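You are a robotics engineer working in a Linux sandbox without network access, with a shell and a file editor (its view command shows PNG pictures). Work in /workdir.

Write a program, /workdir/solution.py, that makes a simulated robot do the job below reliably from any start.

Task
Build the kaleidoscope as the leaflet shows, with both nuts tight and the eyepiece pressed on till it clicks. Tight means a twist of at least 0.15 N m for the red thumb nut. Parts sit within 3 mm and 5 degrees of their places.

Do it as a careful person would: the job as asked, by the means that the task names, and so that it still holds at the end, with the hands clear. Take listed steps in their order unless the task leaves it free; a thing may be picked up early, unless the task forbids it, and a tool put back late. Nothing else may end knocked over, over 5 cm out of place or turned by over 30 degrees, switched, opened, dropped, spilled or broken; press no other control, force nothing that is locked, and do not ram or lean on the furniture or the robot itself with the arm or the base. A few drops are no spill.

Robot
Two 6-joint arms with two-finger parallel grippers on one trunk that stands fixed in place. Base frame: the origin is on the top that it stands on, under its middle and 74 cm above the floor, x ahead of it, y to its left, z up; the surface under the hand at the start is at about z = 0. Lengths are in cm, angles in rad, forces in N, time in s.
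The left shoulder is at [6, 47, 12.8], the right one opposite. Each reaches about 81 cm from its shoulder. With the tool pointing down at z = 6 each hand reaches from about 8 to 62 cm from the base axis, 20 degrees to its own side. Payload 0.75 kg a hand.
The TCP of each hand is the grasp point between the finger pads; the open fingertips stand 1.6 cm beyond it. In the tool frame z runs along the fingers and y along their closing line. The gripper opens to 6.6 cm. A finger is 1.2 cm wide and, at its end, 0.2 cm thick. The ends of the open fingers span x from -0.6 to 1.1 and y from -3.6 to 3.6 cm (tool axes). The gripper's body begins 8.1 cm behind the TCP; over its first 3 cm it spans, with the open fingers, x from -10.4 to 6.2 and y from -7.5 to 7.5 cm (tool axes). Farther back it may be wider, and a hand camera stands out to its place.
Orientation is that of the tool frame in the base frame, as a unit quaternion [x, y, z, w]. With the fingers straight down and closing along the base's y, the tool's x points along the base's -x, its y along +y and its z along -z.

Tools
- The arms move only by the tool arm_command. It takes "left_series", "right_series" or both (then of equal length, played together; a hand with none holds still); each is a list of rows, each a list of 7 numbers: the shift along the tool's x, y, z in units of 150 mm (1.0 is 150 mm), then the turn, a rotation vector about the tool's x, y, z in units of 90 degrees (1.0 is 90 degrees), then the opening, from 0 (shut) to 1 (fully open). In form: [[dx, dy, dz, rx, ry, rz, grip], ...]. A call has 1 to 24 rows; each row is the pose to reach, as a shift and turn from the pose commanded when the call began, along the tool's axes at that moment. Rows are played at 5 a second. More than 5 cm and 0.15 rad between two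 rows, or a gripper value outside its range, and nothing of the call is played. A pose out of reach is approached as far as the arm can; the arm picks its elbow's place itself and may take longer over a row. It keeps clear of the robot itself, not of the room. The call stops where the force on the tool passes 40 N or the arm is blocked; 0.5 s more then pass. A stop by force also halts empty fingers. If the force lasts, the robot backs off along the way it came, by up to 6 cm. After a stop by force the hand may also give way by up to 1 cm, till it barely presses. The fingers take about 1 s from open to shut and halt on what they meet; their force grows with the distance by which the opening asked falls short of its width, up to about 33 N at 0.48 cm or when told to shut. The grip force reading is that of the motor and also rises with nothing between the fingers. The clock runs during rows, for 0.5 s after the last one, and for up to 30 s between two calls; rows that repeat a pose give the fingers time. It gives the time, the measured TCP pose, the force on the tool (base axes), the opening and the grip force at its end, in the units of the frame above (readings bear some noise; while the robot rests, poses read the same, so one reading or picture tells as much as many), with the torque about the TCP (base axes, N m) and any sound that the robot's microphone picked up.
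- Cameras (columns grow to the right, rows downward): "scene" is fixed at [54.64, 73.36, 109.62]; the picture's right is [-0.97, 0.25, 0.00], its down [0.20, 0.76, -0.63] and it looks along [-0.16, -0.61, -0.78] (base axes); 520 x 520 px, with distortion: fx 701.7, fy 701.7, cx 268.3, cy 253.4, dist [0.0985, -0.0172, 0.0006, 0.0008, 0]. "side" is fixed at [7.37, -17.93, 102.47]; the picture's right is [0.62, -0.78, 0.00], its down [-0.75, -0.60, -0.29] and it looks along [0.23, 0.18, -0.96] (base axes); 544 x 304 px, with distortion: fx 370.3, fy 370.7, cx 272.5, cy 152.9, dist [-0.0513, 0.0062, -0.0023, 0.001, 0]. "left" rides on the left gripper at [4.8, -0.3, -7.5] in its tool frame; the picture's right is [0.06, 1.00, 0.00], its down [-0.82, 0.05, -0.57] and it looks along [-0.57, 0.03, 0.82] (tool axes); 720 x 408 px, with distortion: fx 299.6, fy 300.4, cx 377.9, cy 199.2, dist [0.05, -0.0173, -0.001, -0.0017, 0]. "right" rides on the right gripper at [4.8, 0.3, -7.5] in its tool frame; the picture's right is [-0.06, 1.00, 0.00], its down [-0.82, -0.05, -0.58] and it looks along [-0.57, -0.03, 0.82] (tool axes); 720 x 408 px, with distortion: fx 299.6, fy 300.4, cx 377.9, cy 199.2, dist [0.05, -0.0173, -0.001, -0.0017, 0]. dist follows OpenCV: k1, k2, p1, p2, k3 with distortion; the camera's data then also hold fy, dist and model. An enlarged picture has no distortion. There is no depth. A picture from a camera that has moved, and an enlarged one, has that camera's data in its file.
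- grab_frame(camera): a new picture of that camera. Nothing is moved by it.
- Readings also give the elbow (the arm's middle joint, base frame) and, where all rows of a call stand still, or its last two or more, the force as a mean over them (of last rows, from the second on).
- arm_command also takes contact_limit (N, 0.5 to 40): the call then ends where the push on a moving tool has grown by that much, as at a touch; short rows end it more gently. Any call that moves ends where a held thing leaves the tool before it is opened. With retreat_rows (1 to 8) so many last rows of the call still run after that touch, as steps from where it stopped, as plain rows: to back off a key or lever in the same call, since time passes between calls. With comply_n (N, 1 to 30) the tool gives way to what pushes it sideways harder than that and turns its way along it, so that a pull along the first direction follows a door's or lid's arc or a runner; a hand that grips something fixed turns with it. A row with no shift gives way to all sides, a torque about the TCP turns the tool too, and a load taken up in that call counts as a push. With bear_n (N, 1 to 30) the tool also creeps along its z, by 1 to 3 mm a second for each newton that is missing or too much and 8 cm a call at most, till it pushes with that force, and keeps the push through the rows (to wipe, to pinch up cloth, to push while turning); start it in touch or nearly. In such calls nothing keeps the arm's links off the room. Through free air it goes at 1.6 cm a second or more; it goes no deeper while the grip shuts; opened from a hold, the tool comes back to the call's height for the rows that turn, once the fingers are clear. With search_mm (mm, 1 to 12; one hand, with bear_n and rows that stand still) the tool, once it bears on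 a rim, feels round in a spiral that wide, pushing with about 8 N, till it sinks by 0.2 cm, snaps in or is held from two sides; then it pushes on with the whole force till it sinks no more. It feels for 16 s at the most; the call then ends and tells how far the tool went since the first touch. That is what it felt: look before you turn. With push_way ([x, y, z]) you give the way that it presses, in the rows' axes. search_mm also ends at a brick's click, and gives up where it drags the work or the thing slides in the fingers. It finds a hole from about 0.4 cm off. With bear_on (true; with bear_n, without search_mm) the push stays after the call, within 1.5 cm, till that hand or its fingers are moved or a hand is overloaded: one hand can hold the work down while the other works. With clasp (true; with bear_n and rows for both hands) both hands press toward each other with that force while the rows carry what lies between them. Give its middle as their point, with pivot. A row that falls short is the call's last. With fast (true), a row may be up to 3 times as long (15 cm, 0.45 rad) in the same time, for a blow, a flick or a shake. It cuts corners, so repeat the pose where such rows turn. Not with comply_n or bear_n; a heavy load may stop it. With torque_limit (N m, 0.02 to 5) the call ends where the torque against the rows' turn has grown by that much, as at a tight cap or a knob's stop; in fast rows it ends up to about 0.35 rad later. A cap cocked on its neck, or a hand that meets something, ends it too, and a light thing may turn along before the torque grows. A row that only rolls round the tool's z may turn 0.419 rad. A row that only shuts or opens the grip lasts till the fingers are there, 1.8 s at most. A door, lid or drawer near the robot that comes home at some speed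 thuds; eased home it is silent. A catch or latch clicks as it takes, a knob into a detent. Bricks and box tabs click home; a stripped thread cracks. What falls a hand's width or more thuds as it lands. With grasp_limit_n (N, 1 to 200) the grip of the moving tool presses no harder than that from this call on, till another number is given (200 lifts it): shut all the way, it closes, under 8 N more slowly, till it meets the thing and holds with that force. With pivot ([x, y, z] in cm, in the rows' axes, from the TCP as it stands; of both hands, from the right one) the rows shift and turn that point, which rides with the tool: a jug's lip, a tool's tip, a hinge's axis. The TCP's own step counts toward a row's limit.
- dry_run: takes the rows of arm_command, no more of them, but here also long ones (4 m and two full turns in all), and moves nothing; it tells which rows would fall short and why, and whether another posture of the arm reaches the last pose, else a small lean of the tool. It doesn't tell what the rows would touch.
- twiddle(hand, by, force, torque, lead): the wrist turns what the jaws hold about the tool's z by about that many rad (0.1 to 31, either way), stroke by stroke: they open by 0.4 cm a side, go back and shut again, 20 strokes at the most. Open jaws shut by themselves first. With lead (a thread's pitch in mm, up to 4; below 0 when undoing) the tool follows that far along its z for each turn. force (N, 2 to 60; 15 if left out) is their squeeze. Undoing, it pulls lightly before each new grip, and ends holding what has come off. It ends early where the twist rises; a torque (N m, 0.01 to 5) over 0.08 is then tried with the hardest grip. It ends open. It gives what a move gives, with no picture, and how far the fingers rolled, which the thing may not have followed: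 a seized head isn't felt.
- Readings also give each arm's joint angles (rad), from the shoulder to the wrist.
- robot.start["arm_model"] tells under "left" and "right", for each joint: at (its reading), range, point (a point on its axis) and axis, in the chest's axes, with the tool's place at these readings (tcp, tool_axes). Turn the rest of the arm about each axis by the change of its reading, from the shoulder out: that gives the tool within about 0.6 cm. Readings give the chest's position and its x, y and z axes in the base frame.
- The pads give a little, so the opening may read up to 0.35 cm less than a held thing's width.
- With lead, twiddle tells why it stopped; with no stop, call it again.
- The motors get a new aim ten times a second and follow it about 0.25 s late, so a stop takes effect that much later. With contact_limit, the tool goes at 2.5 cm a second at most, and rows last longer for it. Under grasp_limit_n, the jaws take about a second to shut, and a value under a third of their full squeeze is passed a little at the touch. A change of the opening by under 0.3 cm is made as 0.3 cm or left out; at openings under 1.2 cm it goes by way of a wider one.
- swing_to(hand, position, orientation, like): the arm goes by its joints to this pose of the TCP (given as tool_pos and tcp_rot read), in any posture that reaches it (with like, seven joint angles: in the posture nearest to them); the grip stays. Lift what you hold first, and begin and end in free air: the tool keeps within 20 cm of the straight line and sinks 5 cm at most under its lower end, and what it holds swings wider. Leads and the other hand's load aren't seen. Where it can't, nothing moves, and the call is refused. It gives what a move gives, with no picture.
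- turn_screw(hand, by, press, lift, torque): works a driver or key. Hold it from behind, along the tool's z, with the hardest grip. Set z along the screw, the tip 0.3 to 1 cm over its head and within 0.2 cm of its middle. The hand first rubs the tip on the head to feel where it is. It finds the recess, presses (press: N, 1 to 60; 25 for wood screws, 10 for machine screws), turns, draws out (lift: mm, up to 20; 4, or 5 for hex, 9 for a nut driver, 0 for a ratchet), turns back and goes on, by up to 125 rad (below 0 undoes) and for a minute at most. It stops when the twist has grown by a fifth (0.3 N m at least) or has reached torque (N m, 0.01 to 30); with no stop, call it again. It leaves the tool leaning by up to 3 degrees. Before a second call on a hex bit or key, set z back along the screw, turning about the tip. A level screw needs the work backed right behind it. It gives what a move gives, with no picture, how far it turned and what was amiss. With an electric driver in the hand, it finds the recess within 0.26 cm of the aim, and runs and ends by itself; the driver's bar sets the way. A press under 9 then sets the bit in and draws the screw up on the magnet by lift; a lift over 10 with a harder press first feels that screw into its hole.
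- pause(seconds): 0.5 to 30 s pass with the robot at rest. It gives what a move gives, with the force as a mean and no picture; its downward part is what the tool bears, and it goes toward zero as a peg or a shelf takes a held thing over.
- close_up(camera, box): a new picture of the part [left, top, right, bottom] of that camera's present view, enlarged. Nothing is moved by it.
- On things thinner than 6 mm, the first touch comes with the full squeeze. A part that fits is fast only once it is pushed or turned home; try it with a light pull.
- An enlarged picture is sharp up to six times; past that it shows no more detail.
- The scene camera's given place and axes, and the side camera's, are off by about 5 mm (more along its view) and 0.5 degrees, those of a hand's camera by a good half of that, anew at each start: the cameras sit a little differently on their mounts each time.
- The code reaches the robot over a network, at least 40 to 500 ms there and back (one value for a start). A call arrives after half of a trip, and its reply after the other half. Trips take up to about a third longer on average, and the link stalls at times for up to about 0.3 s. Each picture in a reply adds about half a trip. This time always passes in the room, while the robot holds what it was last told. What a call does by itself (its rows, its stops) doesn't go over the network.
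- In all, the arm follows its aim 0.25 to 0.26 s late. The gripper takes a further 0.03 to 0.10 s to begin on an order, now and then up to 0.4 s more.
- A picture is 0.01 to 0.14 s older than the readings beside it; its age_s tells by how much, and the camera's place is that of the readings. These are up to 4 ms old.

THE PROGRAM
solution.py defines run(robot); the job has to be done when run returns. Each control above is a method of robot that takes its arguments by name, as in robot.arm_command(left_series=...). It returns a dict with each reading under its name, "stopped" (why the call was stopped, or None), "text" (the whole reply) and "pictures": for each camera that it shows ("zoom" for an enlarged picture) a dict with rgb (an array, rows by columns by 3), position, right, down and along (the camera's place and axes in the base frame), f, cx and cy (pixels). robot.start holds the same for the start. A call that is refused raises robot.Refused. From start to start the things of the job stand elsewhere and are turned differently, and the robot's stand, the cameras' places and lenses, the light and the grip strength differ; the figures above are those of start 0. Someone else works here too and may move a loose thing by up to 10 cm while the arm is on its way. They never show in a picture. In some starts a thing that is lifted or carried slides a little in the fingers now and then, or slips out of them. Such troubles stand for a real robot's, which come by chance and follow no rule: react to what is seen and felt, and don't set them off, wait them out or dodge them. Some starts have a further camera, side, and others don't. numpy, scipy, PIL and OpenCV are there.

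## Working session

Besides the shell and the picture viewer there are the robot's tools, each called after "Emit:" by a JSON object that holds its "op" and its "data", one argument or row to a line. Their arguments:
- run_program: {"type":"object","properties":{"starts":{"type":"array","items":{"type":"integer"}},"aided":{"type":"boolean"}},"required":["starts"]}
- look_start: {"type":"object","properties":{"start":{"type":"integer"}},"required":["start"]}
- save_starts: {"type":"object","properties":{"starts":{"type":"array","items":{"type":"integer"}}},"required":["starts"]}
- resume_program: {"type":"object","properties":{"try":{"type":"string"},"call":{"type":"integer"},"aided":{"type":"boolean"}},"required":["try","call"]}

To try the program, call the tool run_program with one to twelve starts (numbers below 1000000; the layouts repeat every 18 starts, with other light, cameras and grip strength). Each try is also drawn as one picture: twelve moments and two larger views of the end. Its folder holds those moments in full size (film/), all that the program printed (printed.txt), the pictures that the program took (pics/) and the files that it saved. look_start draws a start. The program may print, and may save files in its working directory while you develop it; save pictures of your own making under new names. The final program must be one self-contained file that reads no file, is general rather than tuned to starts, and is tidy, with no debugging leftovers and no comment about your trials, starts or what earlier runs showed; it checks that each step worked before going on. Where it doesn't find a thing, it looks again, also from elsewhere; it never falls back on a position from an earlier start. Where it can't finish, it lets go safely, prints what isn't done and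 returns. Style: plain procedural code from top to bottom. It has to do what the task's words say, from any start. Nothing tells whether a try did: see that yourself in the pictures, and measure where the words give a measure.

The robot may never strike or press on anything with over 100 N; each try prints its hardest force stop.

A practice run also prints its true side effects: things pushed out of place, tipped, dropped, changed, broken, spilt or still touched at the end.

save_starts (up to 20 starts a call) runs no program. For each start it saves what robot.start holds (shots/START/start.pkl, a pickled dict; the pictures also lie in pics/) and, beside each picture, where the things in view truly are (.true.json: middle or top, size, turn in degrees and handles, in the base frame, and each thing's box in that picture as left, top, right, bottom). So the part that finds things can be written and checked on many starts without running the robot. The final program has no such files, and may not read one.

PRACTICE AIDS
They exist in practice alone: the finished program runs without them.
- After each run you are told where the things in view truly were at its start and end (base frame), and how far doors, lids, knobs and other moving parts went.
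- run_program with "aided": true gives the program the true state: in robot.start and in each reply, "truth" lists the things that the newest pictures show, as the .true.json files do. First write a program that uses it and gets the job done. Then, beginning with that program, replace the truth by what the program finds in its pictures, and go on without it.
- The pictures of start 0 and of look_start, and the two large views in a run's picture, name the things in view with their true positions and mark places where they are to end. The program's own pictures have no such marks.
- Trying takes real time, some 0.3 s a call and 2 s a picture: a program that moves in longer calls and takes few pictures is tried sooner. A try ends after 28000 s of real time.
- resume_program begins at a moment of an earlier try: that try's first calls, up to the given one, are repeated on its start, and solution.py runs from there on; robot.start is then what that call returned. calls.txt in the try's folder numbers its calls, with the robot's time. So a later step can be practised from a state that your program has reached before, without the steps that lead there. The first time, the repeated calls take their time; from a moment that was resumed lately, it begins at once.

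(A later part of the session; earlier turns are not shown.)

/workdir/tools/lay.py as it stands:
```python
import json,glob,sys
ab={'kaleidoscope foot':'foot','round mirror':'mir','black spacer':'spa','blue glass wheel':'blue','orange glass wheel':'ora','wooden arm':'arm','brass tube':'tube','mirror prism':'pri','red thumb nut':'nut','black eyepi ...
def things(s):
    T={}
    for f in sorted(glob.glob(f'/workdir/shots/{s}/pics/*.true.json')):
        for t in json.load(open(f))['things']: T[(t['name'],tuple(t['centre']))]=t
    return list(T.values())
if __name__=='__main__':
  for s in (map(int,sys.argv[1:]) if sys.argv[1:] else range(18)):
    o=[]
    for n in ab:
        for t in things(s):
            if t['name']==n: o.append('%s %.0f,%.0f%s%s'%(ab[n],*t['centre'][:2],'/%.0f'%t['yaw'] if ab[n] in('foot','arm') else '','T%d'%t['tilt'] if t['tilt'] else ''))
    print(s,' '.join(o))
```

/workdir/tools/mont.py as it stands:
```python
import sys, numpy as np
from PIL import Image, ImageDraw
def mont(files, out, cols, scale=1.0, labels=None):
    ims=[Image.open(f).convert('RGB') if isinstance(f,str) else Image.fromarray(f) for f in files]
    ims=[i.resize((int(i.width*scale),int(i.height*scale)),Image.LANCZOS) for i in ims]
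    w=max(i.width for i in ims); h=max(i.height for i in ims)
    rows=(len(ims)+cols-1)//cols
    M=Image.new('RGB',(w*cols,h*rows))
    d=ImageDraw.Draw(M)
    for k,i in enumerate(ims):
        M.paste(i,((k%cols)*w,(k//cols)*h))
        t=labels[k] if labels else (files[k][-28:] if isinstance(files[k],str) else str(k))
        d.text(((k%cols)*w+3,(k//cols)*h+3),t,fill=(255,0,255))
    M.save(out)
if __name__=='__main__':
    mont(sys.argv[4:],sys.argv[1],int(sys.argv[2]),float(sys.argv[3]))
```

View /workdir/view/m.png

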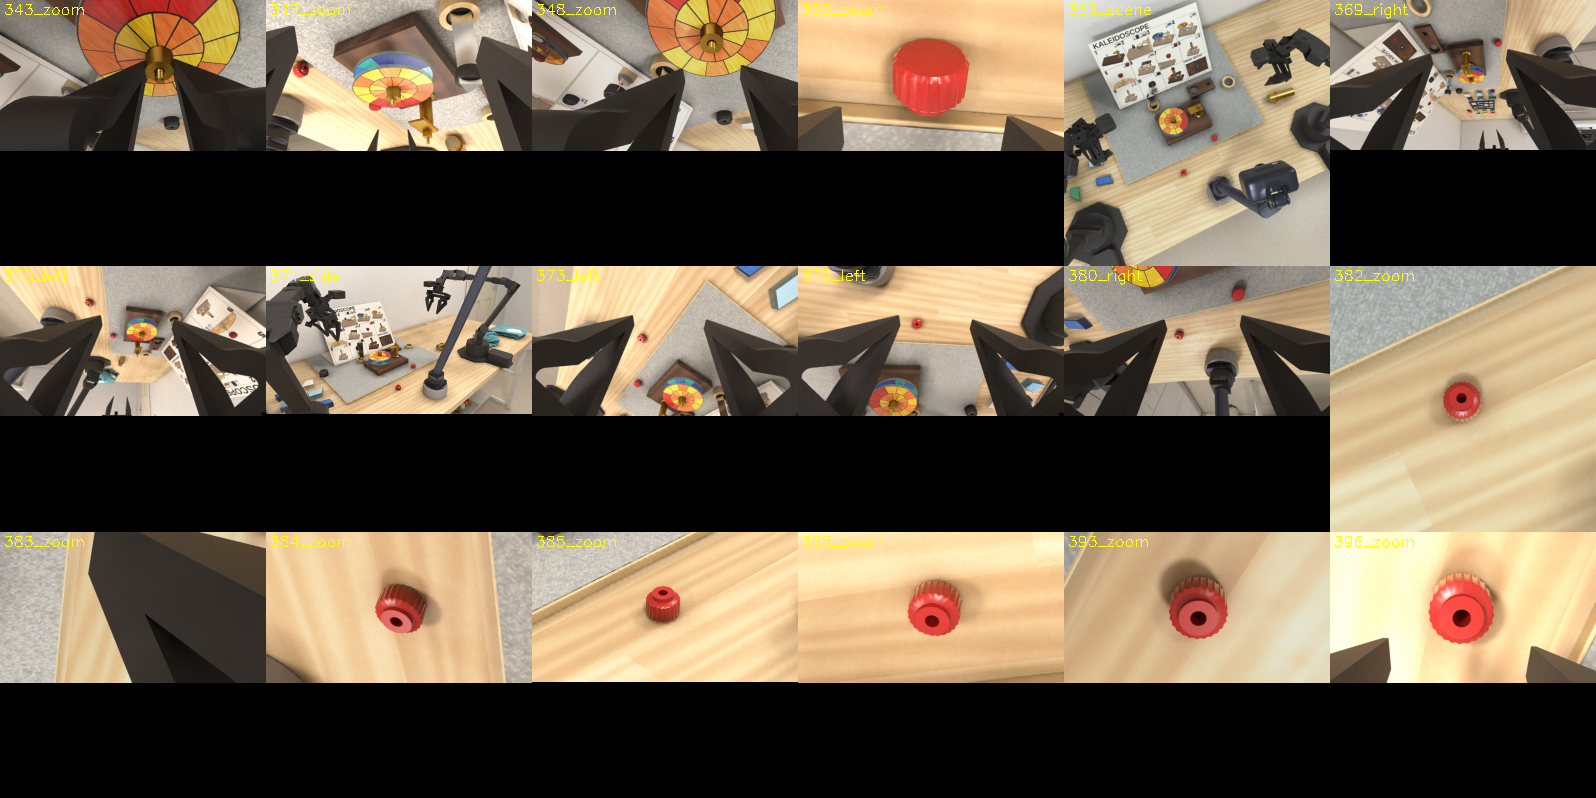

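```bash
cd /workdir && sed -n 100,243p solution.py; sed -n 420,680p solution.py
```

```text
def levelled(T, z):
    return frame(turn(UP * heading_of(T[:3, 0])), [*T[:2, 3], z])


def tool_turn(heading, tilt=0.0):
    """Fingers down, the hand camera looking along the heading, the fingers leaning that way by tilt."""
    return turn(UP * heading) @ turn([0, -tilt, 0]) @ np.diag([-1.0, 1.0, -1.0])


def blend(A, B, share):
    R = turn(turn_of(B[:3, :3] @ A[:3, :3].T) * share) @ A[:3, :3]
    return frame(R, A[:3, 3] + (B[:3, 3] - A[:3, 3]) * share)


# ---------------------------------------------------------------- solid models

def new_shape():
    """edges: rows of point, tangent, both face normals and spacing; solids: convex sets of planes."""
    return SimpleNamespace(edges=np.zeros((0, 13)), cones=[], solids=[], balls=np.zeros((0, 4)), cloud=np.zeros((0, 3)))


def add_edges(shape, points, tangent, normal_a, normal_b, spacing):
    rows = np.zeros((len(points), 13))
    rows[:, 0:3], rows[:, 3:6], rows[:, 6:9], rows[:, 9:12], rows[:, 12] = points, tangent, normal_a, normal_b, spacing
    shape.edges = np.vstack([shape.edges, rows])


def add_line(shape, a, b, normal_a, normal_b):
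    a, b = np.asarray(a, float), np.asarray(b, float)
    count = int(min(size(b - a) / 0.07, 110)) + 2
    shares = (np.arange(count)[:, None] + 0.5) / count
    add_edges(shape, a + (b - a) * shares, unit(b - a), unit(normal_a), unit(normal_b), size(b - a) / count)


def add_circle(shape, radius, z, normal_a, normal_b, at=(0, 0)):
    """The face normals are given as (outward, upward)."""
    count = int(min(radius * 80, 200)) + 8
    angle = np.arange(count) * 2 * np.pi / count
    out = np.stack([np.cos(angle), np.sin(angle), 0 * angle], 1)
    a, b = unit(normal_a), unit(normal_b)
    add_edges(shape, out * radius + [*at, z], np.cross(UP, out), out * a[0] + UP * a[1], out * b[0] + UP * b[1],
              2 * np.pi * radius / count)


def add_solid(shape, corners, stuff=None):
    planes = np.unique(ConvexHull(corners).equations.round(5), axis=0)
    middle = (corners.min(0) + corners.max(0)) / 2
    radius = np.linalg.norm(corners - middle, axis=1).max()
    shape.solids.append(SimpleNamespace(planes=planes, corners=corners, middle=middle, radius=radius, stuff=stuff))
    shape.balls = np.vstack([shape.balls, [*middle, radius]])


def box_corners(low, high):
    return np.array([[x, y, z] for x in (low[0], high[0]) for y in (low[1], high[1]) for z in (low[2], high[2])], float)


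def ring_points(radius, z, count, at=(0, 0)):
    angle = np.arange(count) * 2 * np.pi / count
    return np.stack([at[0] + radius * np.cos(angle), at[1] + radius * np.sin(angle), z + 0 * angle], 1)


def add_box(shape, low, high, stuff, floor=True, spacing=0.7):
    bounds = np.array([low, high], float)
    axes = np.eye(3)
    for k in range(3):
        i, j = (k + 1) % 3, (k + 2) % 3
        for side_i in (0, 1):
            for side_j in (0, 1):
                ends = bounds.copy()
                ends[:, i], ends[:, j] = bounds[side_i, i], bounds[side_j, j]
                if stuff is not None and (floor or ends[:, 2].max() > low[2]):
                    add_line(shape, *ends, axes[i] * (2 * side_i - 1), axes[j] * (2 * side_j - 1))
    add_solid(shape, box_corners(low, high), stuff)
    ticks = [np.linspace(a, b, int((b - a) / spacing) + 2) for a, b in bounds.T]
    lattice = np.stack(np.meshgrid(*ticks), -1).reshape(-1, 3)
    on_face = (np.abs(lattice[:, None] - bounds) < 1e-9).any((1, 2))
    shape.cloud = np.vstack([shape.cloud, lattice[on_face]])


def add_lathe(shape, profile, stuff, at=(0, 0), unseen=()):
    """A solid of revolution; the profile (radius, z) runs from below, up the outside and in again."""
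    profile = np.array(profile, float)
    steps = np.diff(profile, axis=0)
    normals = unit(np.stack([steps[:, 1], -steps[:, 0]], 1))
    for k in range(1, len(profile) - 1):
        convex = steps[k - 1, 0] * steps[k, 1] - steps[k - 1, 1] * steps[k, 0] > 1e-9
        if convex and k not in unseen:
            add_circle(shape, *profile[k], normals[k - 1], normals[k], at)
    for (r0, z0), (r1, z1) in zip(profile, profile[1:]):
        if z1 > z0:
            add_solid(shape, np.vstack([ring_points(r0, z0, 16, at), ring_points(r1, z1, 16, at)]), stuff)
            if z1 - z0 > 0.15:
                shape.cones.append((*at, r0, z0, r1, z1))
        for share in np.linspace(0, 1, int(np.hypot(r1 - r0, z1 - z0) / 0.6) + 1, endpoint=False):
            radius = r0 + (r1 - r0) * share
            ring = ring_points(radius, z0 + (z1 - z0) * share, int(radius * 12) + 3, at)
            shape.cloud = np.vstack([shape.cloud, ring])


def cone_outlines(shape, eye):
    """Edge rows for the outlines that the round faces have from this eye (in the shape's own frame)."""
    outlines = new_shape()
    for x, y, r0, z0, r1, z1 in shape.cones:
        outward, upward = unit([z1 - z0, r0 - r1])
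        across = np.hypot(eye[0] - x, eye[1] - y)
        cosine = (r0 - upward / outward * (eye[2] - z0)) / max(across, 1e-6)
        if abs(cosine) < 0.97:
            for sign in (-1, 1):
                angle = np.arctan2(eye[1] - y, eye[0] - x) + sign * np.arccos(cosine)
                out = np.array([np.cos(angle), np.sin(angle), 0])
                a, b = out * r0 + [x, y, z0], out * r1 + [x, y, z1]
                normal, to_eye = out * outward + UP * upward, unit(eye - a)
                add_line(outlines, a, b, normal + 0.3 * to_eye, normal - 0.3 * to_eye)
    return outlines.edges


def hidden(points, eye, bodies):
    """Which points lie behind one of the (shape, pose) bodies."""
    starts = points + unit(eye - points) * 0.25
    ways = eye - starts
    solids = [(solid, T) for shape, T in bodies for solid in shape.solids]
    balls = np.vstack([shape.balls for shape, _ in bodies])
    middles = np.vstack([apply(T, shape.balls[:, :3]) for shape, T in bodies]) - eye
    along, length = -ways @ middles.T, (ways * ways).sum(1, keepdims=True)
    share = np.clip(along / length, 0, 1)
    passing = (middles * middles).sum(1) - 2 * share * along + share * share * length < balls[:, 3] ** 2
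    result = np.zeros(len(points), bool)
    for k in np.flatnonzero(passing.any(0)):
        (solid, T), near = solids[k], passing[:, k] & ~result
        normals = solid.planes[:, :3] @ T[:3, :3].T
        at_end = normals @ (eye - T[:3, 3]) + solid.planes[:, 3] + 0.015
        if near.any() and at_end.max() > 0:
            at_start = at_end - ways[near] @ normals.T
            crossing = at_start / np.where(np.abs(at_start - at_end) < 1e-9, 1e-9, at_start - at_end)
            enter = np.where(at_start > 0, np.where(at_end > 0, 2.0, crossing), 0.0).max(1)
            leave = np.where((at_start <= 0) & (at_end > 0), crossing, 1.0).min(1)
            result[near] = enter < leave
    return result


# ---------------------------------------------------------------- the things

DARK, WALNUT, BRASS, RED, BLUE, ORANGE, FELT, PAPER = range(8)
def likeness(colours, stuff):
    """How well colours suit a stuff, from 0 to 1, in a picture that shows the felt as grey."""
    r, g, b = np.moveaxis(np.log((np.maximum(colours, 0) + 4) / (FELT_LEVEL + 4)), -1, 0)
    red, yellow, level = r - g, g - b, np.maximum(np.maximum(r, g), b)
    if stuff == DARK:
        return ramp(level, -0.4, -0.8) * ramp(np.abs(red), 0.24, 0.12)
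    if stuff == WALNUT:
        return ramp(red, 0.06, 0.16) * ramp(red, 0.6, 0.45) * ramp(level, 0.15, -0.15) * ramp(yellow - red, 0.12, 0.02)
    if stuff == BRASS:
        return ramp(yellow, 0.35, 0.6) * ramp(red, 0.7, 0.5)
    if stuff == RED:
        return ramp(red - yellow, 0.2, 0.5) * ramp(yellow, 0.45, 0.3)
    if stuff == BLUE:
        return ramp(red + yellow, -0.12, -0.3)
    if stuff == ORANGE:
        return ramp(red + yellow, 0.5, 0.75) * ramp(level, -0.3, 0)
    return ramp(red + yellow, 0.25, 0.1)


def make_view(picture, holder, mount, blockers):
    """An undistorted picture whose camera sits at mount in the frame of the body named holder."""
    rgb, f, cx, cy = picture["rgb"], picture["f"], picture["cx"], picture["cy"]
    height, width = rgb.shape[:2]
    if "dist" in picture:
        given = np.array([[f, 0, cx], [0, picture.get("fy", f), cy], [0, 0, 1]])
        plain = np.array([[f, 0, cx], [0, f, cy], [0, 0, 1]])
        dist = np.asarray(picture["dist"], float)
        maps = cv2.initUndistortRectifyMap(given, dist, None, plain, (width, height), cv2.CV_32FC1)
        rgb = cv2.remap(rgb, *maps, cv2.INTER_CUBIC, borderMode=cv2.BORDER_REPLICATE)
    image = cv2.GaussianBlur(rgb.astype(np.float32), (0, 0), 0.7)
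    return SimpleNamespace(image=image, f=f, centre=np.array([cx, cy]) - PIXEL_SHIFT, width=width, height=height,
                           camera=holder, holder=holder, mount=mount, blockers=blockers)


def project(view, in_camera):
    return in_camera[..., :2] / np.maximum(in_camera[..., 2:], 0.1) * view.f + view.centre


def edge_samples(view, name, poses, shapes, pitch):
    """The edge points of a body that this view shows, about pitch pixels apart."""
    camera = poses[view.holder] @ view.mount
    to_camera = inv(camera) @ poses[name]
    eye = inv(to_camera)[:3, 3]
    rows = np.vstack([shapes[name].edges, cone_outlines(shapes[name], eye)])
    points = apply(to_camera, rows[:, :3])
    pixels = project(view, points)
    along = (project(view, points + rows[:, 3:6] @ to_camera[:3, :3].T * 0.01) - pixels) / 0.01
    stretch = np.linalg.norm(along, axis=1)
    to_eye = unit(eye - rows[:, :3])
    facing_a, facing_b = (rows[:, 6:9] * to_eye).sum(1), (rows[:, 9:12] * to_eye).sum(1)
    keep = (points[:, 2] > 1) & (np.maximum(facing_a, facing_b) > 0)
    keep &= (pixels > 4).all(1) & (pixels < [view.width - 5, view.height - 5]).all(1)
    keep &= np.arange(len(rows)) * 0.6180339887 % 1 < stretch * rows[:, 12] / pitch
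    if keep.any():
        bodies = view.blockers + [(shapes[n], poses[n]) for n in poses if n in shapes]
        keep[keep] = ~hidden(apply(poses[name], rows[keep, :3]), camera[:3, 3], bodies)
    rows, points, pixels, along = rows[keep], points[keep], pixels[keep], unit(along[keep])
    normal = np.stack([along[:, 1], -along[:, 0]], 1)
    outward = project(view, points + (rows[:, 6:9] + rows[:, 9:12]) @ to_camera[:3, :3].T * 0.01) - pixels
    normal *= np.where((outward * normal).sum(1) < 0, -1, 1)[:, None]
    return SimpleNamespace(view=view, name=name, points=rows[:, :3], pixels=pixels, normal=normal,
                           scale=view.f / points[:, 2], outline=np.minimum(facing_a, facing_b)[keep] < 0,
                           length=np.maximum(rows[:, 12], pitch / np.maximum(stretch[keep], 1)))


def find_edges(samples, slack):
    """Notes the strongest picture edges across each sample: their offsets in pixels and their merits."""
    reach = int(np.clip(2.5 * slack * np.median(samples.scale), 5, 45))
    steps = np.arange(-reach - 3, reach + 4)
    along = samples.normal[:, ::-1] * [1, -1]
    spots = (samples.pixels[:, None, None] + steps[None, :, None, None] * samples.normal[:, None, None]
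             + np.array([-3, -1.5, 0, 1.5, 3])[None, None, :, None] * along[:, None, None]).astype(np.float32)
    colours = cv2.remap(samples.view.image, spots.reshape(len(spots), -1, 2), None, cv2.INTER_LINEAR,
                        borderMode=cv2.BORDER_REPLICATE)
    colours = colours.reshape(len(spots), len(steps), -1, 3).mean(2)
    slope = np.linalg.norm(colours[:, 3:-1] - colours[:, 1:-3], axis=2)
    before, here, after = slope[:, :-2], slope[:, 1:-1], slope[:, 2:]
    contrast = here / ((colours[:, :-6] + colours[:, 6:]).mean(2) / 2 + 40)
    merit = np.where((here >= before) & (here > after), contrast ** 2 / (contrast ** 2 + 0.17 ** 2), 0)
    offset = steps[3:-3] + 0.5 * (before - after) / np.minimum(before - 2 * here + after, -1e-6)
    best = np.argsort(-merit, axis=1)[:, :6]
    samples.offsets, samples.merits = np.take_along_axis(offset, best, 1), np.take_along_axis(merit, best, 1)


def edge_residuals(samples, poses, slack):
    """How far each sample has to move, its weight, and its slopes by the body's and the holder's pose."""
    view = samples.view
    to_holder = inv(poses[view.holder]) @ poses[samples.name]
    in_holder = apply(to_holder, samples.points)
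    points = apply(inv(view.mount), in_holder)
    gaps = samples.offsets - ((project(view, points) - samples.pixels) * samples.normal).sum(1)[:, None]
    spread = np.maximum(slack * samples.scale, 0.8)
    shares = samples.merits * np.exp(-0.5 * (gaps / spread[:, None]) ** 2)
    total = shares.sum(1) + 1e-12
    residual = (shares * gaps).sum(1) / total
    samples.support = total / (total + 0.08)
    noise = 0.6 ** 2 + (0.012 * samples.scale) ** 2 + (shares * (gaps - residual[:, None]) ** 2).sum(1) / total
    weight = samples.support * np.minimum(samples.length / 0.5, 1) / noise
    depth = points[:, 2:]
    push = np.hstack([samples.normal, -(samples.normal * points[:, :2] / depth).sum(1, keepdims=True)]) * view.f / depth
    push = push @ view.mount[:3, :3].T
    by_holder = -np.hstack([np.cross(in_holder, push), push])
    push = push @ to_holder[:3, :3]
    return residual, weight, np.hstack([np.cross(samples.points, push), push]), by_holder


def tie(name, anchor, relative, degrees, shift, about=np.eye(4)):
    """Expects a body at this pose in the frame of anchor, within spreads that hold in the body's frame about."""
    spreads = np.concatenate([np.broadcast_to(degrees, 3) * DEG, np.broadcast_to(shift, 3)])
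    root = adjoint(inv(about)) / spreads[:, None]
    return SimpleNamespace(name=name, anchor=anchor, relative=relative, weight=root.T @ root)


def adjust(poses, shapes, sightings, ties, slack=0.25):
    """Moves the tied bodies till their edges meet those of the (view, name) sightings."""
    poses = dict(poses)
    names = list(dict.fromkeys(t.name for t in ties))
    slots = {name: slice(6 * k, 6 * k + 6) for k, name in enumerate(names)}
    count = 6 * len(names)
    while True:
        groups = [edge_samples(view, name, poses, shapes, 7) for view, name in sightings]
        groups = [g for g in groups if len(g.points)]
        for group in groups:
            find_edges(group, slack)
        for narrowing in (1, 1, 0.8, 0.65, 0.5):
            normal, right = np.eye(count) * 1e-6, np.zeros(count)
            for group in groups:
                residual, weight, by_body, by_holder = edge_residuals(group, poses, slack * narrowing)
                by_body[:, 2] *= group.name not in ROUND
                slopes = np.zeros((len(residual), count))
                for name, slope in ((group.name, by_body), (group.view.holder, by_holder)):
                    if name in slots:
                        slopes[:, slots[name]] += slope
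                weight = weight * min(1, (0.1 / slack) ** 2)
                normal += slopes.T @ (slopes * weight[:, None])
                right += slopes.T @ (residual * weight)
            for t in ties:
                anchor = poses[t.anchor]
                slopes = np.zeros((6, count))
                slopes[:, slots[t.name]] = np.eye(6)
                if t.anchor in slots:
                    slopes[:, slots[t.anchor]] = -adjoint(inv(poses[t.name]) @ anchor)
                normal += slopes.T @ t.weight @ slopes
                right -= slopes.T @ t.weight @ pose_error(inv(anchor @ t.relative) @ poses[t.name])
            step = np.linalg.solve(normal, right)
            for name in names:
                poses[name] = poses[name] @ small_pose(step[slots[name]])
        if slack < 0.04:
            return SimpleNamespace(poses=poses, groups=groups, slots=slots, covariance=np.linalg.inv(normal))
        slack /= 2.2


def match(fit, name):
    """The share of a body's visible edge that the pictures confirm, and the length of that edge."""
    groups = [g for g in fit.groups if g.name == name]
    if not groups:
        return 0.0, 0.0
    length = np.concatenate([g.length * np.where(g.outline, 1, 0.4) for g in groups])
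    support = np.concatenate([g.support for g in groups])
    return float(length @ support / length.sum()), float(length.sum())


def best_shift(view, name, poses, shapes, radius):
    """Slides a body's edges over the picture, up to radius (cm); gives the best shift in space and its score."""
    camera = poses[view.holder] @ view.mount
    samples = edge_samples(view, name, poses, shapes, 5)
    if len(samples.points) < 8:
        return np.zeros(3), 0.0
    scale = np.median(samples.scale)
    extent = size(np.ptp(samples.pixels, axis=0))
    step = int(np.clip(max(extent / 90, radius * scale / 45), 1, 6) + 0.5)
    reach = int(radius * scale / step) + 1
    image = cv2.resize(view.image, None, fx=1 / step, fy=1 / step, interpolation=cv2.INTER_AREA)
    image = cv2.copyMakeBorder(image, *[reach + 3] * 4, cv2.BORDER_REPLICATE)
    pixels = np.round((samples.pixels + 0.5) / step - 0.5).astype(int) + reach + 3
    low, high = pixels.min(0) - reach - 2, pixels.max(0) + reach + 3
    image, pixels = image[low[1]:high[1], low[0]:high[0]], pixels - low
    level = cv2.blur(image.mean(2), (3, 3)) + 40
    slope_x, slope_y = cv2.Sobel(image, -1, 1, 0) / 4, cv2.Sobel(image, -1, 0, 1) / 4
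    xx, xy, yy = [(a * b).sum(2) / level ** 2 for a, b in ((slope_x, slope_x), (slope_x, slope_y), (slope_y, slope_y))]
    directions = np.round(np.arctan2(samples.normal[:, 1], samples.normal[:, 0]) * 8 / np.pi).astype(int) % 16
    score, weights, maps = np.zeros((2 * reach + 1,) * 2), np.where(samples.outline, 1, 0.4), {}
    for (x, y), direction, weight in zip(pixels, directions % 8, weights):
        if direction not in maps:
            c, s = np.cos(direction * np.pi / 8), np.sin(direction * np.pi / 8)
            across = c * c * xx + 2 * c * s * xy + s * s * yy
            merit = across / (across + 3 * (xx + yy - across) + 0.2 ** 2)
            maps[direction] = cv2.GaussianBlur(cv2.dilate(merit.astype(np.float32), np.ones((3, 3))), (0, 0), 0.8)
        score += weight * maps[direction][y - reach:y + reach + 1, x - reach:x + reach + 1]
    rows, columns = np.mgrid[-reach:reach + 1, -reach:reach + 1]
    score *= (1 - 0.12 * (rows ** 2 + columns ** 2) / reach ** 2) / weights.sum()
    best = score.argmax()
    return camera[:3, :2] @ np.array([columns.flat[best], rows.flat[best]]) * step / scale, float(score.flat[best])


# ---------------------------------------------------------------- the arms

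SOFTNESS = np.array([0.1, 0.095, 0.118, 1.0, 1.3, 1.3]) * DEG
TRUNK = (bar_shape(4, 60), np.eye(4))


def turn_z(a):
    c, s = np.cos(a), np.sin(a)
    return np.array([[c, -s, 0], [s, c, 0], [0, 0, 1]])


def turn_y(a):
    c, s = np.cos(a), np.sin(a)
    return np.array([[c, 0, s], [0, 1, 0], [-s, 0, c]])


def joints_for(arm, T):
    """Waist, shoulder, elbow, forearm roll, wrist pitch and wrist roll for a tool pose, elbow up."""
    to_wrist = T[:3, 3] - T[:3, 2] * arm.lengths[2] - arm.shoulder
    upper, fore = arm.lengths[:2]
    bend = np.arccos(np.clip((to_wrist @ to_wrist - upper ** 2 - fore ** 2) / (2 * upper * fore), -1, 1))
    waist = heading_of(to_wrist)
    pitch = np.arctan2(size(to_wrist[:2]), to_wrist[2]) - np.arctan2(fore * np.sin(bend), upper + fore * np.cos(bend))
    W = (turn_z(waist) @ turn_y(pitch + bend)).T @ T[:3, :3]
    return np.array([waist, pitch, bend, np.arctan2(W[1, 2], W[0, 2]), np.arccos(np.clip(W[2, 2], -1, 1)),
                     np.arctan2(W[2, 1], -W[2, 0])])


def links_at(arm, q):
    """The elbow, the wrist, the six joint axes and the tool pose."""
    waist = turn_z(q[0])
    fore = waist @ turn_y(q[1] + q[2])
    rolled = fore @ turn_z(q[3])
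    R = rolled @ turn_y(q[4]) @ turn_z(q[5])
    elbow = arm.shoulder + (waist @ turn_y(q[1]))[:, 2] * arm.lengths[0]
    wrist = elbow + fore[:, 2] * arm.lengths[1]
    axes = np.array([UP, waist[:, 1], waist[:, 1], fore[:, 2], rolled[:, 1], R[:, 2]])
    return elbow, wrist, axes, frame(R, wrist + R[:, 2] * arm.lengths[2])


def new_arm(start, hand):
    model = start["arm_model"][hand]
    chest = frame(np.array(start["chest axes"]).T, start["chest position"])
    points = apply(chest, np.array(model["point"])[[1, 3, 5]].tolist() + [model["tcp"]])
    arm = SimpleNamespace(hand=hand, shoulder=points[0], lengths=np.linalg.norm(np.diff(points, axis=0), axis=1))
    q = joints_for(arm, frame(chest[:3, :3] @ np.array(model["tool_axes"]).T, points[3]))
    moving = [0, 1, 3, 4, 5, 6]
    signs = np.sign((links_at(arm, q)[2] * (np.array(model["axis"])[moving] @ chest[:3, :3].T)).sum(1))
    travels = (np.array(model["range"]) - np.array(model["at"])[:, None])[moving]
    arm.limits = np.sort(q[:, None] + signs[:, None] * travels, axis=1)
    arm.errors, arm.drift, arm.load, arm.load_pose = np.zeros(18), np.zeros(6), None, None
    arm.command, arm.command_known, arm.opening = read_pose(start, hand), False, FULL_GAP
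    arm.read_mount = inv(arm.command) @ camera_pose(start["pictures"][hand])
    return arm


def joint_room(arm, q):
    return min((q - arm.limits[:, 0]).min(), (arm.limits[:, 1] - q).min())


def strain(arm, q):
    """How awkward a posture is: infinite at the ends of the joints, at full stretch and with a straight wrist."""
    room = joint_room(arm, q)
    if room < 0.15 or q[2] < 0.33 or q[4] < 0.3 or abs(q[3]) > 2:
        return np.inf
    return 0.3 / q[2] + 0.3 / q[4] + 0.3 * abs(q[3]) + 0.1 * abs(q[5]) + 0.05 / room
```

```bash
cd /workdir && grep -n "^def " solution.py | sed -n '68,110p' | cut -c1-90 | tr '\n' ';'; echo; sed -n '/^def resting_poses/,/^def best_pose/p' solution.py | head -150; sed -n '/^def best_pose/,/^def [a-z_]*(.*$/p' solution.py; ls tools exp | tr '\n' ' '; sed -n 322,338p runs/038_start913/calls.txt | tr '\n' ';'
```

```text
729:def readings_for(arm, T):;738:def other(hand):;742:def read_pose(reply, hand):;746:def set_reading(job, hand, T):;754:def take_readings(job, reply):;762:def play(job, hand, steps, **options):;777:def follow(job, hand, path, push=(0, 0, 0)):;799:def straight(arm, A, B, stride):;805:def joint_line(a, b):;810:def glide(job, hand, goal, stride=1.5, **options):;814:def settle(job, hand, goal, within=0.08, point=(0, 0, 0)):;834:def set_opening(job, hand, opening):;839:def grips_it(job, hand):;844:def roll(job, hand, angle, stride=0.41, x=0.0, **options):;855:def regain_command(job, hand):;869:def camera_pose(picture):;874:def view_of(job, camera, picture):;881:def full_view(job, camera):;885:def raw_pixels(job, camera, points):;895:def close_view(job, camera, points, margin):;906:def looking_pose(job, hand, target, heading, elevation, distance, cant=0.0):;919:def fit_mount(job, hand):;932:def calibration_slopes(job,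 hand, q):;942:def calibrate(job, records, expected):;967:def foot_record(job, hand, radius):;988:def grid(middle, half, pitch):;994:def covered(view, bodies, stuffs=None):;1010:def sampled(view, image, points):;1017:def balance(job, view, whole):;1031:def stuff_maps(job, views, sought, stuff):;1042:def evidence(views, maps, points):;1048:def shell_points(shape, stuff, rng):;1063:def resting_turns(name):;1070:def rough_poses(job, views, maps, name, shell, cells, pitch, lifts):;1089:def middle_of(job, name, T):;1093:def fit_loose(job, views, name, T):;1104:def best_views(views, point, count):;1111:def find_fixture(job, views, name):;1135:def likely_places(job, views, name, cells, lifts):;1151:def best_pose(job, views, name, T):;1174:def points_of(job, name):;1178:def ground_at(job, points, margin=0.0):;1183:def obstacles(job, hand, name=None, pose=None):;
def best_pose(job, views, name, T):
    """Tries a part in all the turns that it can have about this pose. Gives the best pose and its match."""
    if name in SMALL:
        turns = resting_turns(name) + [turn_z(k * np.pi / 2) @ turn_y(0.45) for k in range(4)]
    elif "wheel" in name:
        turns = [T[:3, :3], np.eye(3)] + [turn_z(k * np.pi / 2) @ turn_y(0.15) for k in range(4)]
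    else:
        flip = turn_z(np.pi) if name == "arm" else turn_y(np.pi)
        spins = [turn_z(k * 30 * DEG) for k in range(4 if name == "prism" else 1)]
        turns = [T[:3, :3] @ R @ spin for R in (np.eye(3), flip) for spin in spins]
    starts = [frame(R, middle_of(job, name, T) - middle_of(job, name, frame(R))) for R in turns]
    for count in (3, 1):
        fits = sorted((fit_loose(job, views, name, start) for start in starts), key=lambda fit: (0.4 - fit[1]) * fit[2])
        starts = [fit[0] for fit in fits[:count]]
    return fits[0][0], fits[0][1] * min(fits[0][2] / 20, 1)


# ---------------------------------------------------------------- keeping clear of things

LIFT, HIGH = 3.5, 13.0
BACK = frame(None, [0, 0, -4.0])


def points_of(job, name):
exp: e10.py e11.py e12.py e13.py e14.py e15.py e2.py e3.py e30.py e31.py e32.py e33.py e34.py e4.py e5.py e6.py e7.py e8.py e9.py h1.py h2.py h3.py lib0.py stub.py  tools: ay.py ay2.py bp.py dev.py ed1.py ev.sh geocal.py lay.py lint.py mk.sh mont.py mp.py mp2.py p1.py rp.py sv.py sv2.py tr.py x.sh 322 615.0 s arm_command;323 617.2 s arm_command;324 618.4 s arm_command;325 619.0 s grab_frame;326 619.2 s grab_frame;327 619.4 s grab_frame;328 619.6 s grab_frame;329 622.3 s arm_command;330 622.4 s grab_frame;331 626.1 s arm_command;332 626.3 s grab_frame;333 631.0 s arm_command;334 632.0 s arm_command;335 636.6 s arm_command;336 637.5 s arm_command;337 637.6 s grab_frame;338 642.3 s arm_command;
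```

```bash
cd /workdir && sed -n 869,905p solution.py; sed -n 1010,1150p solution.py; cat tools/bp.py | head -60; sed -n 80,140p exp/h3.py | cut -c1-330; ls runs/036_start3001 | sed 's/^d[0-9]*_//' | sort | uniq -c | sort -rn | head -30; du -sh runs; df -h /workdir | tail -1
```

```text
def camera_pose(picture):
    u, _, vt = np.linalg.svd(np.stack([picture["right"], picture["down"], picture["along"]], 1))
    return frame(u @ vt, picture["position"])


def view_of(job, camera, picture):
    if camera in HANDS:
        set_reading(job, camera, camera_pose(picture) @ inv(job.arms[camera].read_mount))
    blockers = [body for arm in job.arms.values() for body in arm_bodies(arm, arm.joints, arm.gap)] + [TRUNK]
    return make_view(picture, camera, job.mounts[camera], blockers)


def full_view(job, camera):
    return view_of(job, camera, job.robot.grab_frame(camera=camera)["pictures"][camera])


def raw_pixels(job, camera, points):
    """Where points lie in a camera's own, distorted picture."""
    lens = job.robot.start["pictures"][camera]
    in_camera = apply(inv(job.poses[camera] @ job.mounts[camera]), points)
    rays = np.clip(in_camera[:, :2] / np.maximum(in_camera[:, 2:], 0.1), -1.3, 1.3)
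    k1, k2 = lens.get("dist", (0, 0))[:2]
    square = (rays ** 2).sum(1, keepdims=True)
    return rays * (1 + k1 * square + k2 * square ** 2) * lens["f"] + [lens["cx"], lens["cy"]]


def close_view(job, camera, points, margin):
    """An enlarged picture that holds these points, with a margin (cm) round them."""
    limit = np.array(job.robot.start["pictures"][camera]["rgb"].shape[1::-1])
    padded = (np.asarray(points)[:, None] + box_corners([-margin] * 3, [margin] * 3)).reshape(-1, 3)
    pixels = np.clip(raw_pixels(job, camera, padded), 0, limit)
    half = limit * np.clip((np.ptp(pixels, axis=0) / limit).max(), 1 / 6, 1) / 2
    middle = np.clip((pixels.min(0) + pixels.max(0)) / 2, half, limit - half)
    box = np.concatenate([middle - half, middle + half]).round().astype(int).tolist()
    return view_of(job, camera, job.robot.close_up(camera=camera, box=box)["pictures"]["zoom"])


def sampled(view, image, points):
    """The values of an image at points in space (rows by columns of them); zero outside the picture."""
    back = inv(view.mount).astype(np.float32)
    in_camera = points.astype(np.float32) @ back[:3, :3].T + back[:3, 3]
    return cv2.remap(image, project(view, in_camera).astype(np.float32), None, cv2.INTER_LINEAR)


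def balance(job, view, whole):
    """Scales a still view's colours so that the felt, the least warm large surface before the robot, is grey."""
    spots, free = grid(MIDDLE + UP, 30, 1.5), view.free
    if "board" in job.poses:
        spots = apply(job.poses["board"], grid([-10, 0, BOARD_TOP], [14, 29], 1.0))
        free = free * (1 - covered(view, [(job.shapes["leaflet"], job.poses["leaflet"])]))
    colours = sampled(view, view.image, spots)[sampled(view, free, spots) > 0.99]
    colours = colours[(colours.min(1) > 60) & (colours[:, 0] > 0.87 * colours[:, 2])]
    if whole and len(colours) > 100:
        order = np.argsort(colours[:, 0] / colours[:, 2])
        job.greys[view.camera] = np.median(colours[order[len(order) // 10:len(order) // 3]], axis=0)
    view.image *= FELT_LEVEL / job.greys.get(view.camera, FELT_LEVEL)


def stuff_maps(job, views, sought, stuff):
    """For each view: the likeness to a stuff and the weight of each pixel. Known things that look alike don't count."""
    known = [(job.shapes[n], job.poses[n]) for n in job.poses if n in job.shapes and n not in sought]
    maps = []
    for view in views:
        taken = covered(view, known, (stuff, PAPER, ORANGE))
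        weight = view.free * (1 - cv2.dilate(taken, np.ones((5, 5))))
        maps.append(np.dstack([likeness(view.image, stuff) * weight, weight]))
    return maps


def evidence(views, maps, points):
    """The mean likeness of points in space, over the views that show them."""
    sums = sum(sampled(view, values, points) for view, values in zip(views, maps))
    return sums[..., 0] / (sums[..., 1] + 1.5)


def shell_points(shape, stuff, rng):
    """Points in bands inside and outside the solids of this stuff, with weights that make a contrast of the two."""
    solids = [solid for solid in shape.solids if solid.stuff == stuff]
    corners = np.vstack([solid.corners for solid in solids])
    extent = np.ptp(corners, axis=0)
    band, flat = max(0.1 * extent[0], 0.7), extent[2] < 0.25 * extent[0]
    margin = band * np.array([1, 1, not flat])
    points = rng.uniform(corners.min(0) - margin, corners.max(0) + margin, (6000, 3))
    sides = [solid.planes[np.abs(solid.planes[:, 2]) < (0.99 if flat else 2)] for solid in solids]
    depth = np.min([(points @ planes[:, :3].T + planes[:, 3]).max(1) for planes in sides], axis=0)
    inner, outer = points[(depth < 0) & (depth > -band)][:150], points[(depth > 0) & (depth < band)][:150]
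    weights = np.concatenate([np.full(len(inner), 1 / len(inner)), np.full(len(outer), -1 / len(outer))])
    return np.vstack([inner, outer]), weights


def resting_turns(name):
    if name in ("board", "foot", "arm"):
        return [turn_z(heading * DEG) for heading in (range(-45, 46, 5) if name == "board" else range(0, 360, 10))]
    lying = [turn_z(heading * DEG) @ turn_y(np.pi / 2) for heading in range(0, 360, 45 if name in SMALL else 15)]
    return [np.eye(3)] if "wheel" in name else [np.eye(3), turn_y(np.pi)] + lying


def rough_poses(job, views, maps, name, shell, cells, pitch, lifts):
    """Tries a body in each of its resting turns on each cell of a grid, and gives the best of these poses."""
    shape, (points, weights) = job.shapes[name], shell
    ground = ground_at(job, cells) if name in PARTS else np.full(cells.shape[:2], BOARD_TOP * (name == "foot"))
    reach = int(np.linalg.norm(points, axis=1).max() / pitch) + 2
    layers, found = {}, []
    for R, lift in product(resting_turns(name), lifts):
        height = lift - (shape.cloud @ R[2]).min() * (name in PARTS)
        score = np.zeros(cells.shape[:2], np.float32)
        for (i, j, k), weight in zip(np.round((points @ R.T + UP * height) / pitch).astype(int), weights):
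            if k not in layers:
                layer = evidence(views, maps, cells + (ground + k * pitch)[..., None] * UP)
                layers[k] = np.pad(layer, reach, mode="edge")
            score += weight * layers[k][reach + i:reach + i + score.shape[0], reach + j:reach + j + score.shape[1]]
        peaks = np.argwhere((score == cv2.dilate(score, np.ones((7, 7)))) & (score > 0.03))
        found += [(score[i, j], frame(R, cells[i, j] + UP * (ground[i, j] + height))) for i, j in peaks]
    return sorted(found, key=lambda item: -item[0])


def middle_of(job, name, T):
    return apply(T, UP * job.shapes[name].cloud[:, 2].max() / 2)


def fit_loose(job, views, name, T):
    """Fits a loose part to still views, each of which may be a little off. Gives pose, match and length seen."""
    views = [SimpleNamespace(**{**vars(view), "holder": k}) for k, view in enumerate(views)]
    about = frame(T[:3, :3].T, middle_of(job, name, np.eye(4)))
    ties = [tie(name, "base", T, [12, 12, 20], [0.6, 0.6, 0.3], about)]
    ties += [tie(view.holder, "base", np.eye(4), 0.01, 0.08) for view in views]
    poses = {**job.poses, name: T, **{view.holder: np.eye(4) for view in views}}
    fit = adjust(poses, job.shapes, [(view, name) for view in views], ties, 0.35)
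    return (fit.poses[name], *match(fit, name))


def best_views(views, point, count):
    """The views that show a point largest."""
    scales = [view.f / size(point - view.mount[:3, 3]) * sampled(view, view.free, point[None, None])[0, 0]
              for view in views]
    return [views[k] for k in np.argsort(scales)[::-1][:count] if scales[k] > 0]


def find_fixture(job, views, name):
    """Finds the foot with all that is seated on it, or the board with its leaflet. Tells whether it is seen."""
    if name == "board":
        shape, stuff, slack, riders = slab_shape(), FELT, 2.5, {"leaflet": np.eye(4)}
    else:
        shape, stuff, slack = job.shapes[name], WALNUT, 0.8
        riders = {n: inv(job.poses[name]) @ job.poses[n] for n in job.seats}
    maps = stuff_maps(job, views, [name, *riders], stuff)
    rough = rough_poses(job, views, maps, name, shell_points(shape, stuff, job.rng), grid(MIDDLE, 70, 1.0), 1.0, [0])
    best, found = CLEAR, None
    for T in [T for _, T in rough[:16]] + [job.poses[n] for n in job.poses if n == name]:
        poses = {**job.poses, name: T, **{n: T @ relative for n, relative in riders.items()}}
        ties = [tie(name, "base", T, [0.1, 0.1, 6], [3, 3, 0.1])]
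        ties += [tie(n, name, relative, 0.3, 0.1) for n, relative in riders.items()]
        sightings = [(view, n) for view in best_views(views, T[:3, 3], 5) for n in (name, *riders)]
        fit = adjust(poses, job.shapes, sightings, ties, slack)
        score = np.mean([match(fit, n)[0] for n in (name, *riders) if n in ("board", "leaflet", "foot")])
        if score > best:
            best, found = score, levelled(fit.poses[name], T[2, 3])
    if found is not None:
        job.poses.update({name: found, **{n: found @ relative for n, relative in riders.items()}})
    return found is not None


def likely_places(job, views, name, cells, lifts):
    """The poses in which a part suits the colours and edges of these views best, one for each place, the best first."""
    stuff = PARTS[name].stuff
    maps, shell = stuff_maps(job, views, [name], stuff), shell_points(job.shapes[name], stuff, job.rng)
    rough = rough_poses(job, views, maps, name, shell, cells, 0.5, lifts)
    places = [(np.inf, job.poses["board"] @ frame(None, [*HOLDERS[0][3], BOARD_TOP]))] if name == "prism" else []
    while rough and len(places) < 8:
        point = middle_of(job, name, rough[0][1])
        near = [size(middle_of(job, name, T) - point) < 2.5 for _, T in rough]
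        here, rough = [r for r, n in zip(rough, near) if n], [r for r, n in zip(rough, near) if not n]
        showing = best_views(views, point, 6)
        fit = max((fit_loose(job, showing, name, T) for _, T in here[:3]), key=lambda f: f[1])
        places.append((here[0][0] * (fit[1] - 0.35) * min(len(showing), 5), fit[0]))
    return [T for merit, T in sorted(places, key=lambda place: -place[0]) if merit > 0]


from dev import *
import re, numpy as np
from lay import things
TRUE={'spacer':'black spacer','mirror':'round mirror','blue wheel':'blue glass wheel','orange wheel':'orange glass wheel','arm':'wooden arm','tube':'brass tube','prism':'mirror prism','axle nut':'red thumb nut','post nut':'red thumb nut','eyepiece':'black eyepiece'}
G={};B={}
for pat in sys.argv[1:]:
  for r in sorted(glob.glob('/workdir/runs/'+pat+'*')):
    k=int(r.split('start')[1]); th=things(k%18)
    for l in open(r+'/log.txt'):
        if 'plan_move' in l: break
        m=re.search(r'best_pose ([a-z ]+) (\S+) \[(.*?)\]',l)
        if m:
            p=np.array(m[3].split(),float); ok=min(np.linalg.norm(p-t['centre']) for t in th if t['name']==TRUE[m[1]])<1.5
            (G if ok else B).setdefault(m[1],[]).append(float(m[2]))
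for n in TRUE: print(n,'true',sorted(G.get(n,[]))[:7],'false',sorted(B.get(n,[]))[::-1][:6])
        say('    trail q',job.arms[hand].joints,'d%d'%store('held',views=[pack(still_view(job,c,job.poses[hand][None,:3,3],8)) for c in job.mounts if in_view(job,c,job.poses[hand][:3,3])],poses=dict(job.poses),goal=goal))
    return r
_roll=roll
def roll(job,hand,angle,*a,**k):
    t=DEV.t; q=job.arms[hand].joints[5]; p=job.poses[hand][:3,3]; r=_roll(job,hand,angle,*a,**k)
    if 0<angle<.1: say('  wring went %.1f'%((job.arms[hand].joints[5]-q)/DEG),state(job,hand),'nut',[t and t[1] for t in [truth_now(job,n) for n in ('axle nut' if 'arm' not in job.seats else 'post nut','foot')]])
    elif angle>0: say('  roll %.2f went %.2f in %.1fs'%(angle,job.arms[hand].joints[5]-q,DEV.t-t),((job.poses[hand][:3,3]-p)*10).round(1),state(job,hand))
    return r
_seated=is_seated
def is_seated(job,hand,name):
    r=_seated(job,hand,name); off=inv(seat_of(job,name))@job.poses[name] if name in job.poses else np.eye(4); say('is_seated',name,r,off[:3,3],'lean %.1f'%(lean_of(off)/DEG),'truth',truth_now(job,name),'foot',truth_now(job,'foot')); return r
_best_pose=best_pose
def best_pose(job,views,name,T):
    r=_best_pose(job,views,name,T); say('  best_pose',name,'%.2f'%r[1],middle_of(job,name,r[0]),'lean %.0f'%(lean_of(r[0])/DEG)); return r
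_follow=follow
def follow(job,hand,path,push=(0,0,0)):
    r=_follow(job,hand,path,push)
    if size(push)>5: say('  push %.0f'%size(push),job.poses[hand][:3,3],state(job,hand))
    return r
_lose=lose
def lose(job,name):
    say('LOSE',name,job.poses[name][:3,3],'truth',truth_now(job,name)); _lose(job,name)
_new_job=new_job
def new_job(robot): DEV.job=_new_job(Count(robot)); return DEV.job
_balance=balance
def balance(job,view,*a):
    _balance(job,view,*a); view.gain=FELT_LEVEL/job.greys.get(view.camera,np.full(3,FELT_LEVEL))
_look=look_round
def look_round(job,*a,**k):
    V=_look(job,*a,**k); say('look_round d%d'%store('round',views=[pack(v) for v in V],poses=dict(job.poses),seats=dict(job.seats),truth=job.robot.start.get('truth'),now=DEV.truth),len(V)); return V
trace('mount_part','plan_move','pick_up','put_down','insert','screw_down','calibrate_arms','search_for','set_aside','press_on','find_foot_again','find_station','find_fixture','do_step')
trace('travel',only_false=True)
def variant():
    for k in range(99):
        try: os.mkdir('/tmp/var/%d'%k); print('VARIANT',k); return k
        except FileExistsError: pass
_rel=best_relative
def best_relative(*a):
    DEV.inrel=1; r=_rel(*a); DEV.inrel=0; return r
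_sits=sits_right
def sits_right(job,name,held=False):
    r=_sits(job,name,held)
    if held: off=inv(seat_of(job,name))@job.poses[name]; h=np.array([PARTS[name].hold_x,0,PARTS[name].holds[0]]); say('  held_in',name,r,apply(off,h)-h,'lean %.1f'%(lean_of(off)/DEG))
    return r
trace('step_aside','way_as_held',only_false=True)
trace('wring')
def arm_truth(job):
    a,f=truth_now(job,'arm'),truth_now(job,'foot'); return a and f and (a[1]-f[1]+180)%360-180
_straighten=straighten_arm
def straighten_arm(job,hand):
    a=heading_of(job.seats['arm'][:3,0])/DEG; t=arm_truth(job); _straighten(job,hand); say('STRAIGHTEN',hand,'%.1f'%a,'truth',t,'->',arm_truth(job))
     19 round.pkl
     13 sight_post_nut.pkl
     13 sight_axle_nut.pkl
      8 sight_mirror.pkl
      7 sight_tube.pkl
      5 sight_eyepiece.pkl
      5 sight_arm.pkl
      4 sight_spacer.pkl
      4 sight_prism.pkl
      4 sight_orange_wheel.pkl
      4 sight_blue_wheel.pkl
      1 solution.py
      1 printed.txt
      1 pics
      1 log.txt
      1 film.png
      1 film
      1 calls.txt
14G	runs
/dev/vda        252G   15G   67G  19% /
```

```bash
cd /workdir && sed -n 304,324p runs/038_start913/calls.txt | tr '\n' ';'; echo; cat tools/dev.py | head -50; grep -l "best_pose.*lean 1[5-8][0-9]" runs/*/log.txt | tr '\n' ' '; echo; grep -h "best_pose.*lean 1[5-8][0-9]" runs/*/log.txt | awk '{$1="";$2="";print}' | grep -v "spacer\|tube\|prism" | head -40
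```

```text
304 581.8 s arm_command;305 581.9 s close_up;306 582.1 s close_up;307 585.5 s arm_command;308 586.3 s swing_to;309 590.7 s arm_command;310 591.9 s arm_command;311 596.9 s arm_command;312 599.1 s arm_command;313 599.2 s close_up;314 601.0 s arm_command;315 602.0 s arm_command;316 603.2 s arm_command;317 605.0 s arm_command;318 606.8 s arm_command;319 607.8 s arm_command;320 609.5 s arm_command;321 610.3 s swing_to;322 615.0 s arm_command;323 617.2 s arm_command;324 618.4 s arm_command;
import sys,pickle,glob,json,time
sys.path.insert(0,'/workdir/tools')
from mont import mont
def load(g,*names):
    for n in names:
        for f in sorted(glob.glob(f'/workdir/src/{n}*.py')): exec(compile(open(f).read(),f,'exec'),g)
    import numpy as np, cv2
    np.set_printoptions(precision=3,suppress=True,linewidth=170)
    def cam_of(p):
        R=np.stack([p['right'],p['down'],p['along']],1); u,_,vt=np.linalg.svd(R)
        return g['frame'](u@vt,p['position'])
    def draw(view,poses,shapes,names=None,fit=None,gamma=0.8,up=1):
        im=(255*(np.clip(view.image,0,255)/255)**gamma).astype(np.uint8)
        if up>1: im=cv2.resize(im,None,fx=up,fy=up,interpolation=cv2.INTER_CUBIC)
        for n in names or []:
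            s=g['edge_samples'](view,n,poses,shapes,5)
            for p in s.pixels: cv2.circle(im,tuple(int(x) for x in np.round(((p+.5)*up-.5)*16)),10,(0,255,255),-1,cv2.LINE_AA,4)
        if fit:
            for s in fit.groups:
                if s.view is view:
                    px=g['project'](view,g['apply'](g['inv'](fit.poses[view.holder]@view.mount)@fit.poses[s.name],s.points))
                    for p,w in zip(px,s.support): cv2.circle(im,tuple(int(x) for x in np.round(((p+.5)*up-.5)*16)),12,(0,255,0) if w>.5 else (255,0,255),-1,cv2.LINE_AA,4)
        return im
    g.update(cam_of=cam_of,draw=draw)
def unpack(d):
    import numpy as np, cv2
    from types import SimpleNamespace
    v=SimpleNamespace(**d); v.image=cv2.imdecode(d['image'],1).astype(np.float32)
    v.image*=d.get('gain',1)
    for sh,_ in v.blockers:
        if not hasattr(sh,'balls'):
            sh.balls=np.array([[*s.middle,s.radius] for s in sh.solids])
            for s in sh.solids: s.stuff=None
    return v
def survey(k,tag='round'):
    f=sorted(glob.glob('/workdir/runs/01[678]_start%d/d00?_%s.pkl'%(k,tag)))[0]
    d=pickle.load(open(f,'rb')); d['views']=[unpack(v) for v in d['views']]; return d
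def closes(k,run='019'):
    for f in sorted(glob.glob('/workdir/runs/%s_start%d/d*_close.pkl'%(run,k))):
        d=pickle.load(open(f,'rb')); d['views']=[unpack(v) for v in d['views']]; d['file']=f.split('/')[-1][:4]; yield d
runs/020_start1/log.txt runs/020_start11/log.txt runs/020_start12/log.txt runs/020_start16/log.txt runs/020_start3/log.txt runs/020_start5/log.txt runs/020_start7/log.txt runs/020_start9/log.txt runs/021_start11/log.txt runs/021_start12/log.txt runs/021_start13/log.txt runs/021_start3/log.txt runs/021_start4/log.txt runs/021_start5/log.txt runs/021_start8/log.txt runs/024_start10/log.txt runs/024_start12/log.txt runs/024_start15/log.txt runs/024_start17/log.txt runs/024_start6/log.txt runs/024_start7/log.txt runs/031_start22/log.txt runs/031_start25/log.txt runs/031_start26/log.txt runs/031_start31/log.txt runs/031_start32/log.txt runs/031_start83/log.txt runs/032_start39/log.txt runs/032_start40/log.txt runs/032_start43/log.txt runs/034_start115/log.txt runs/034_start118/log.txt runs/034_start119/log.txt runs/034_start120/log.txt runs/034_start121/log.txt runs/034_start123/log.txt runs/034_start124/log.txt runs/034_start125/log.txt runs/036_start123456/log.txt runs/036_start20336/log.txt runs/036_start3001/log.txt runs/036_start45678/log.txt runs/036_start6850/log.txt runs/036_start7783/log.txt runs/036_start9122/log.txt 
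  best_pose axle nut 0.04 [31.03 0.99 4.81] lean 173
  best_pose axle nut 0.21 [28.16 5.86 4.78] lean 163
  best_pose axle nut 0.64 [27.3 3.68 8.96] lean 179
  best_pose axle nut 0.41 [38.38 50.48 1.96] lean 159
  best_pose mirror 0.29 [35.65 2.6 1.97] lean 171
  best_pose mirror 0.62 [32.11 1.87 3.17] lean 178
```

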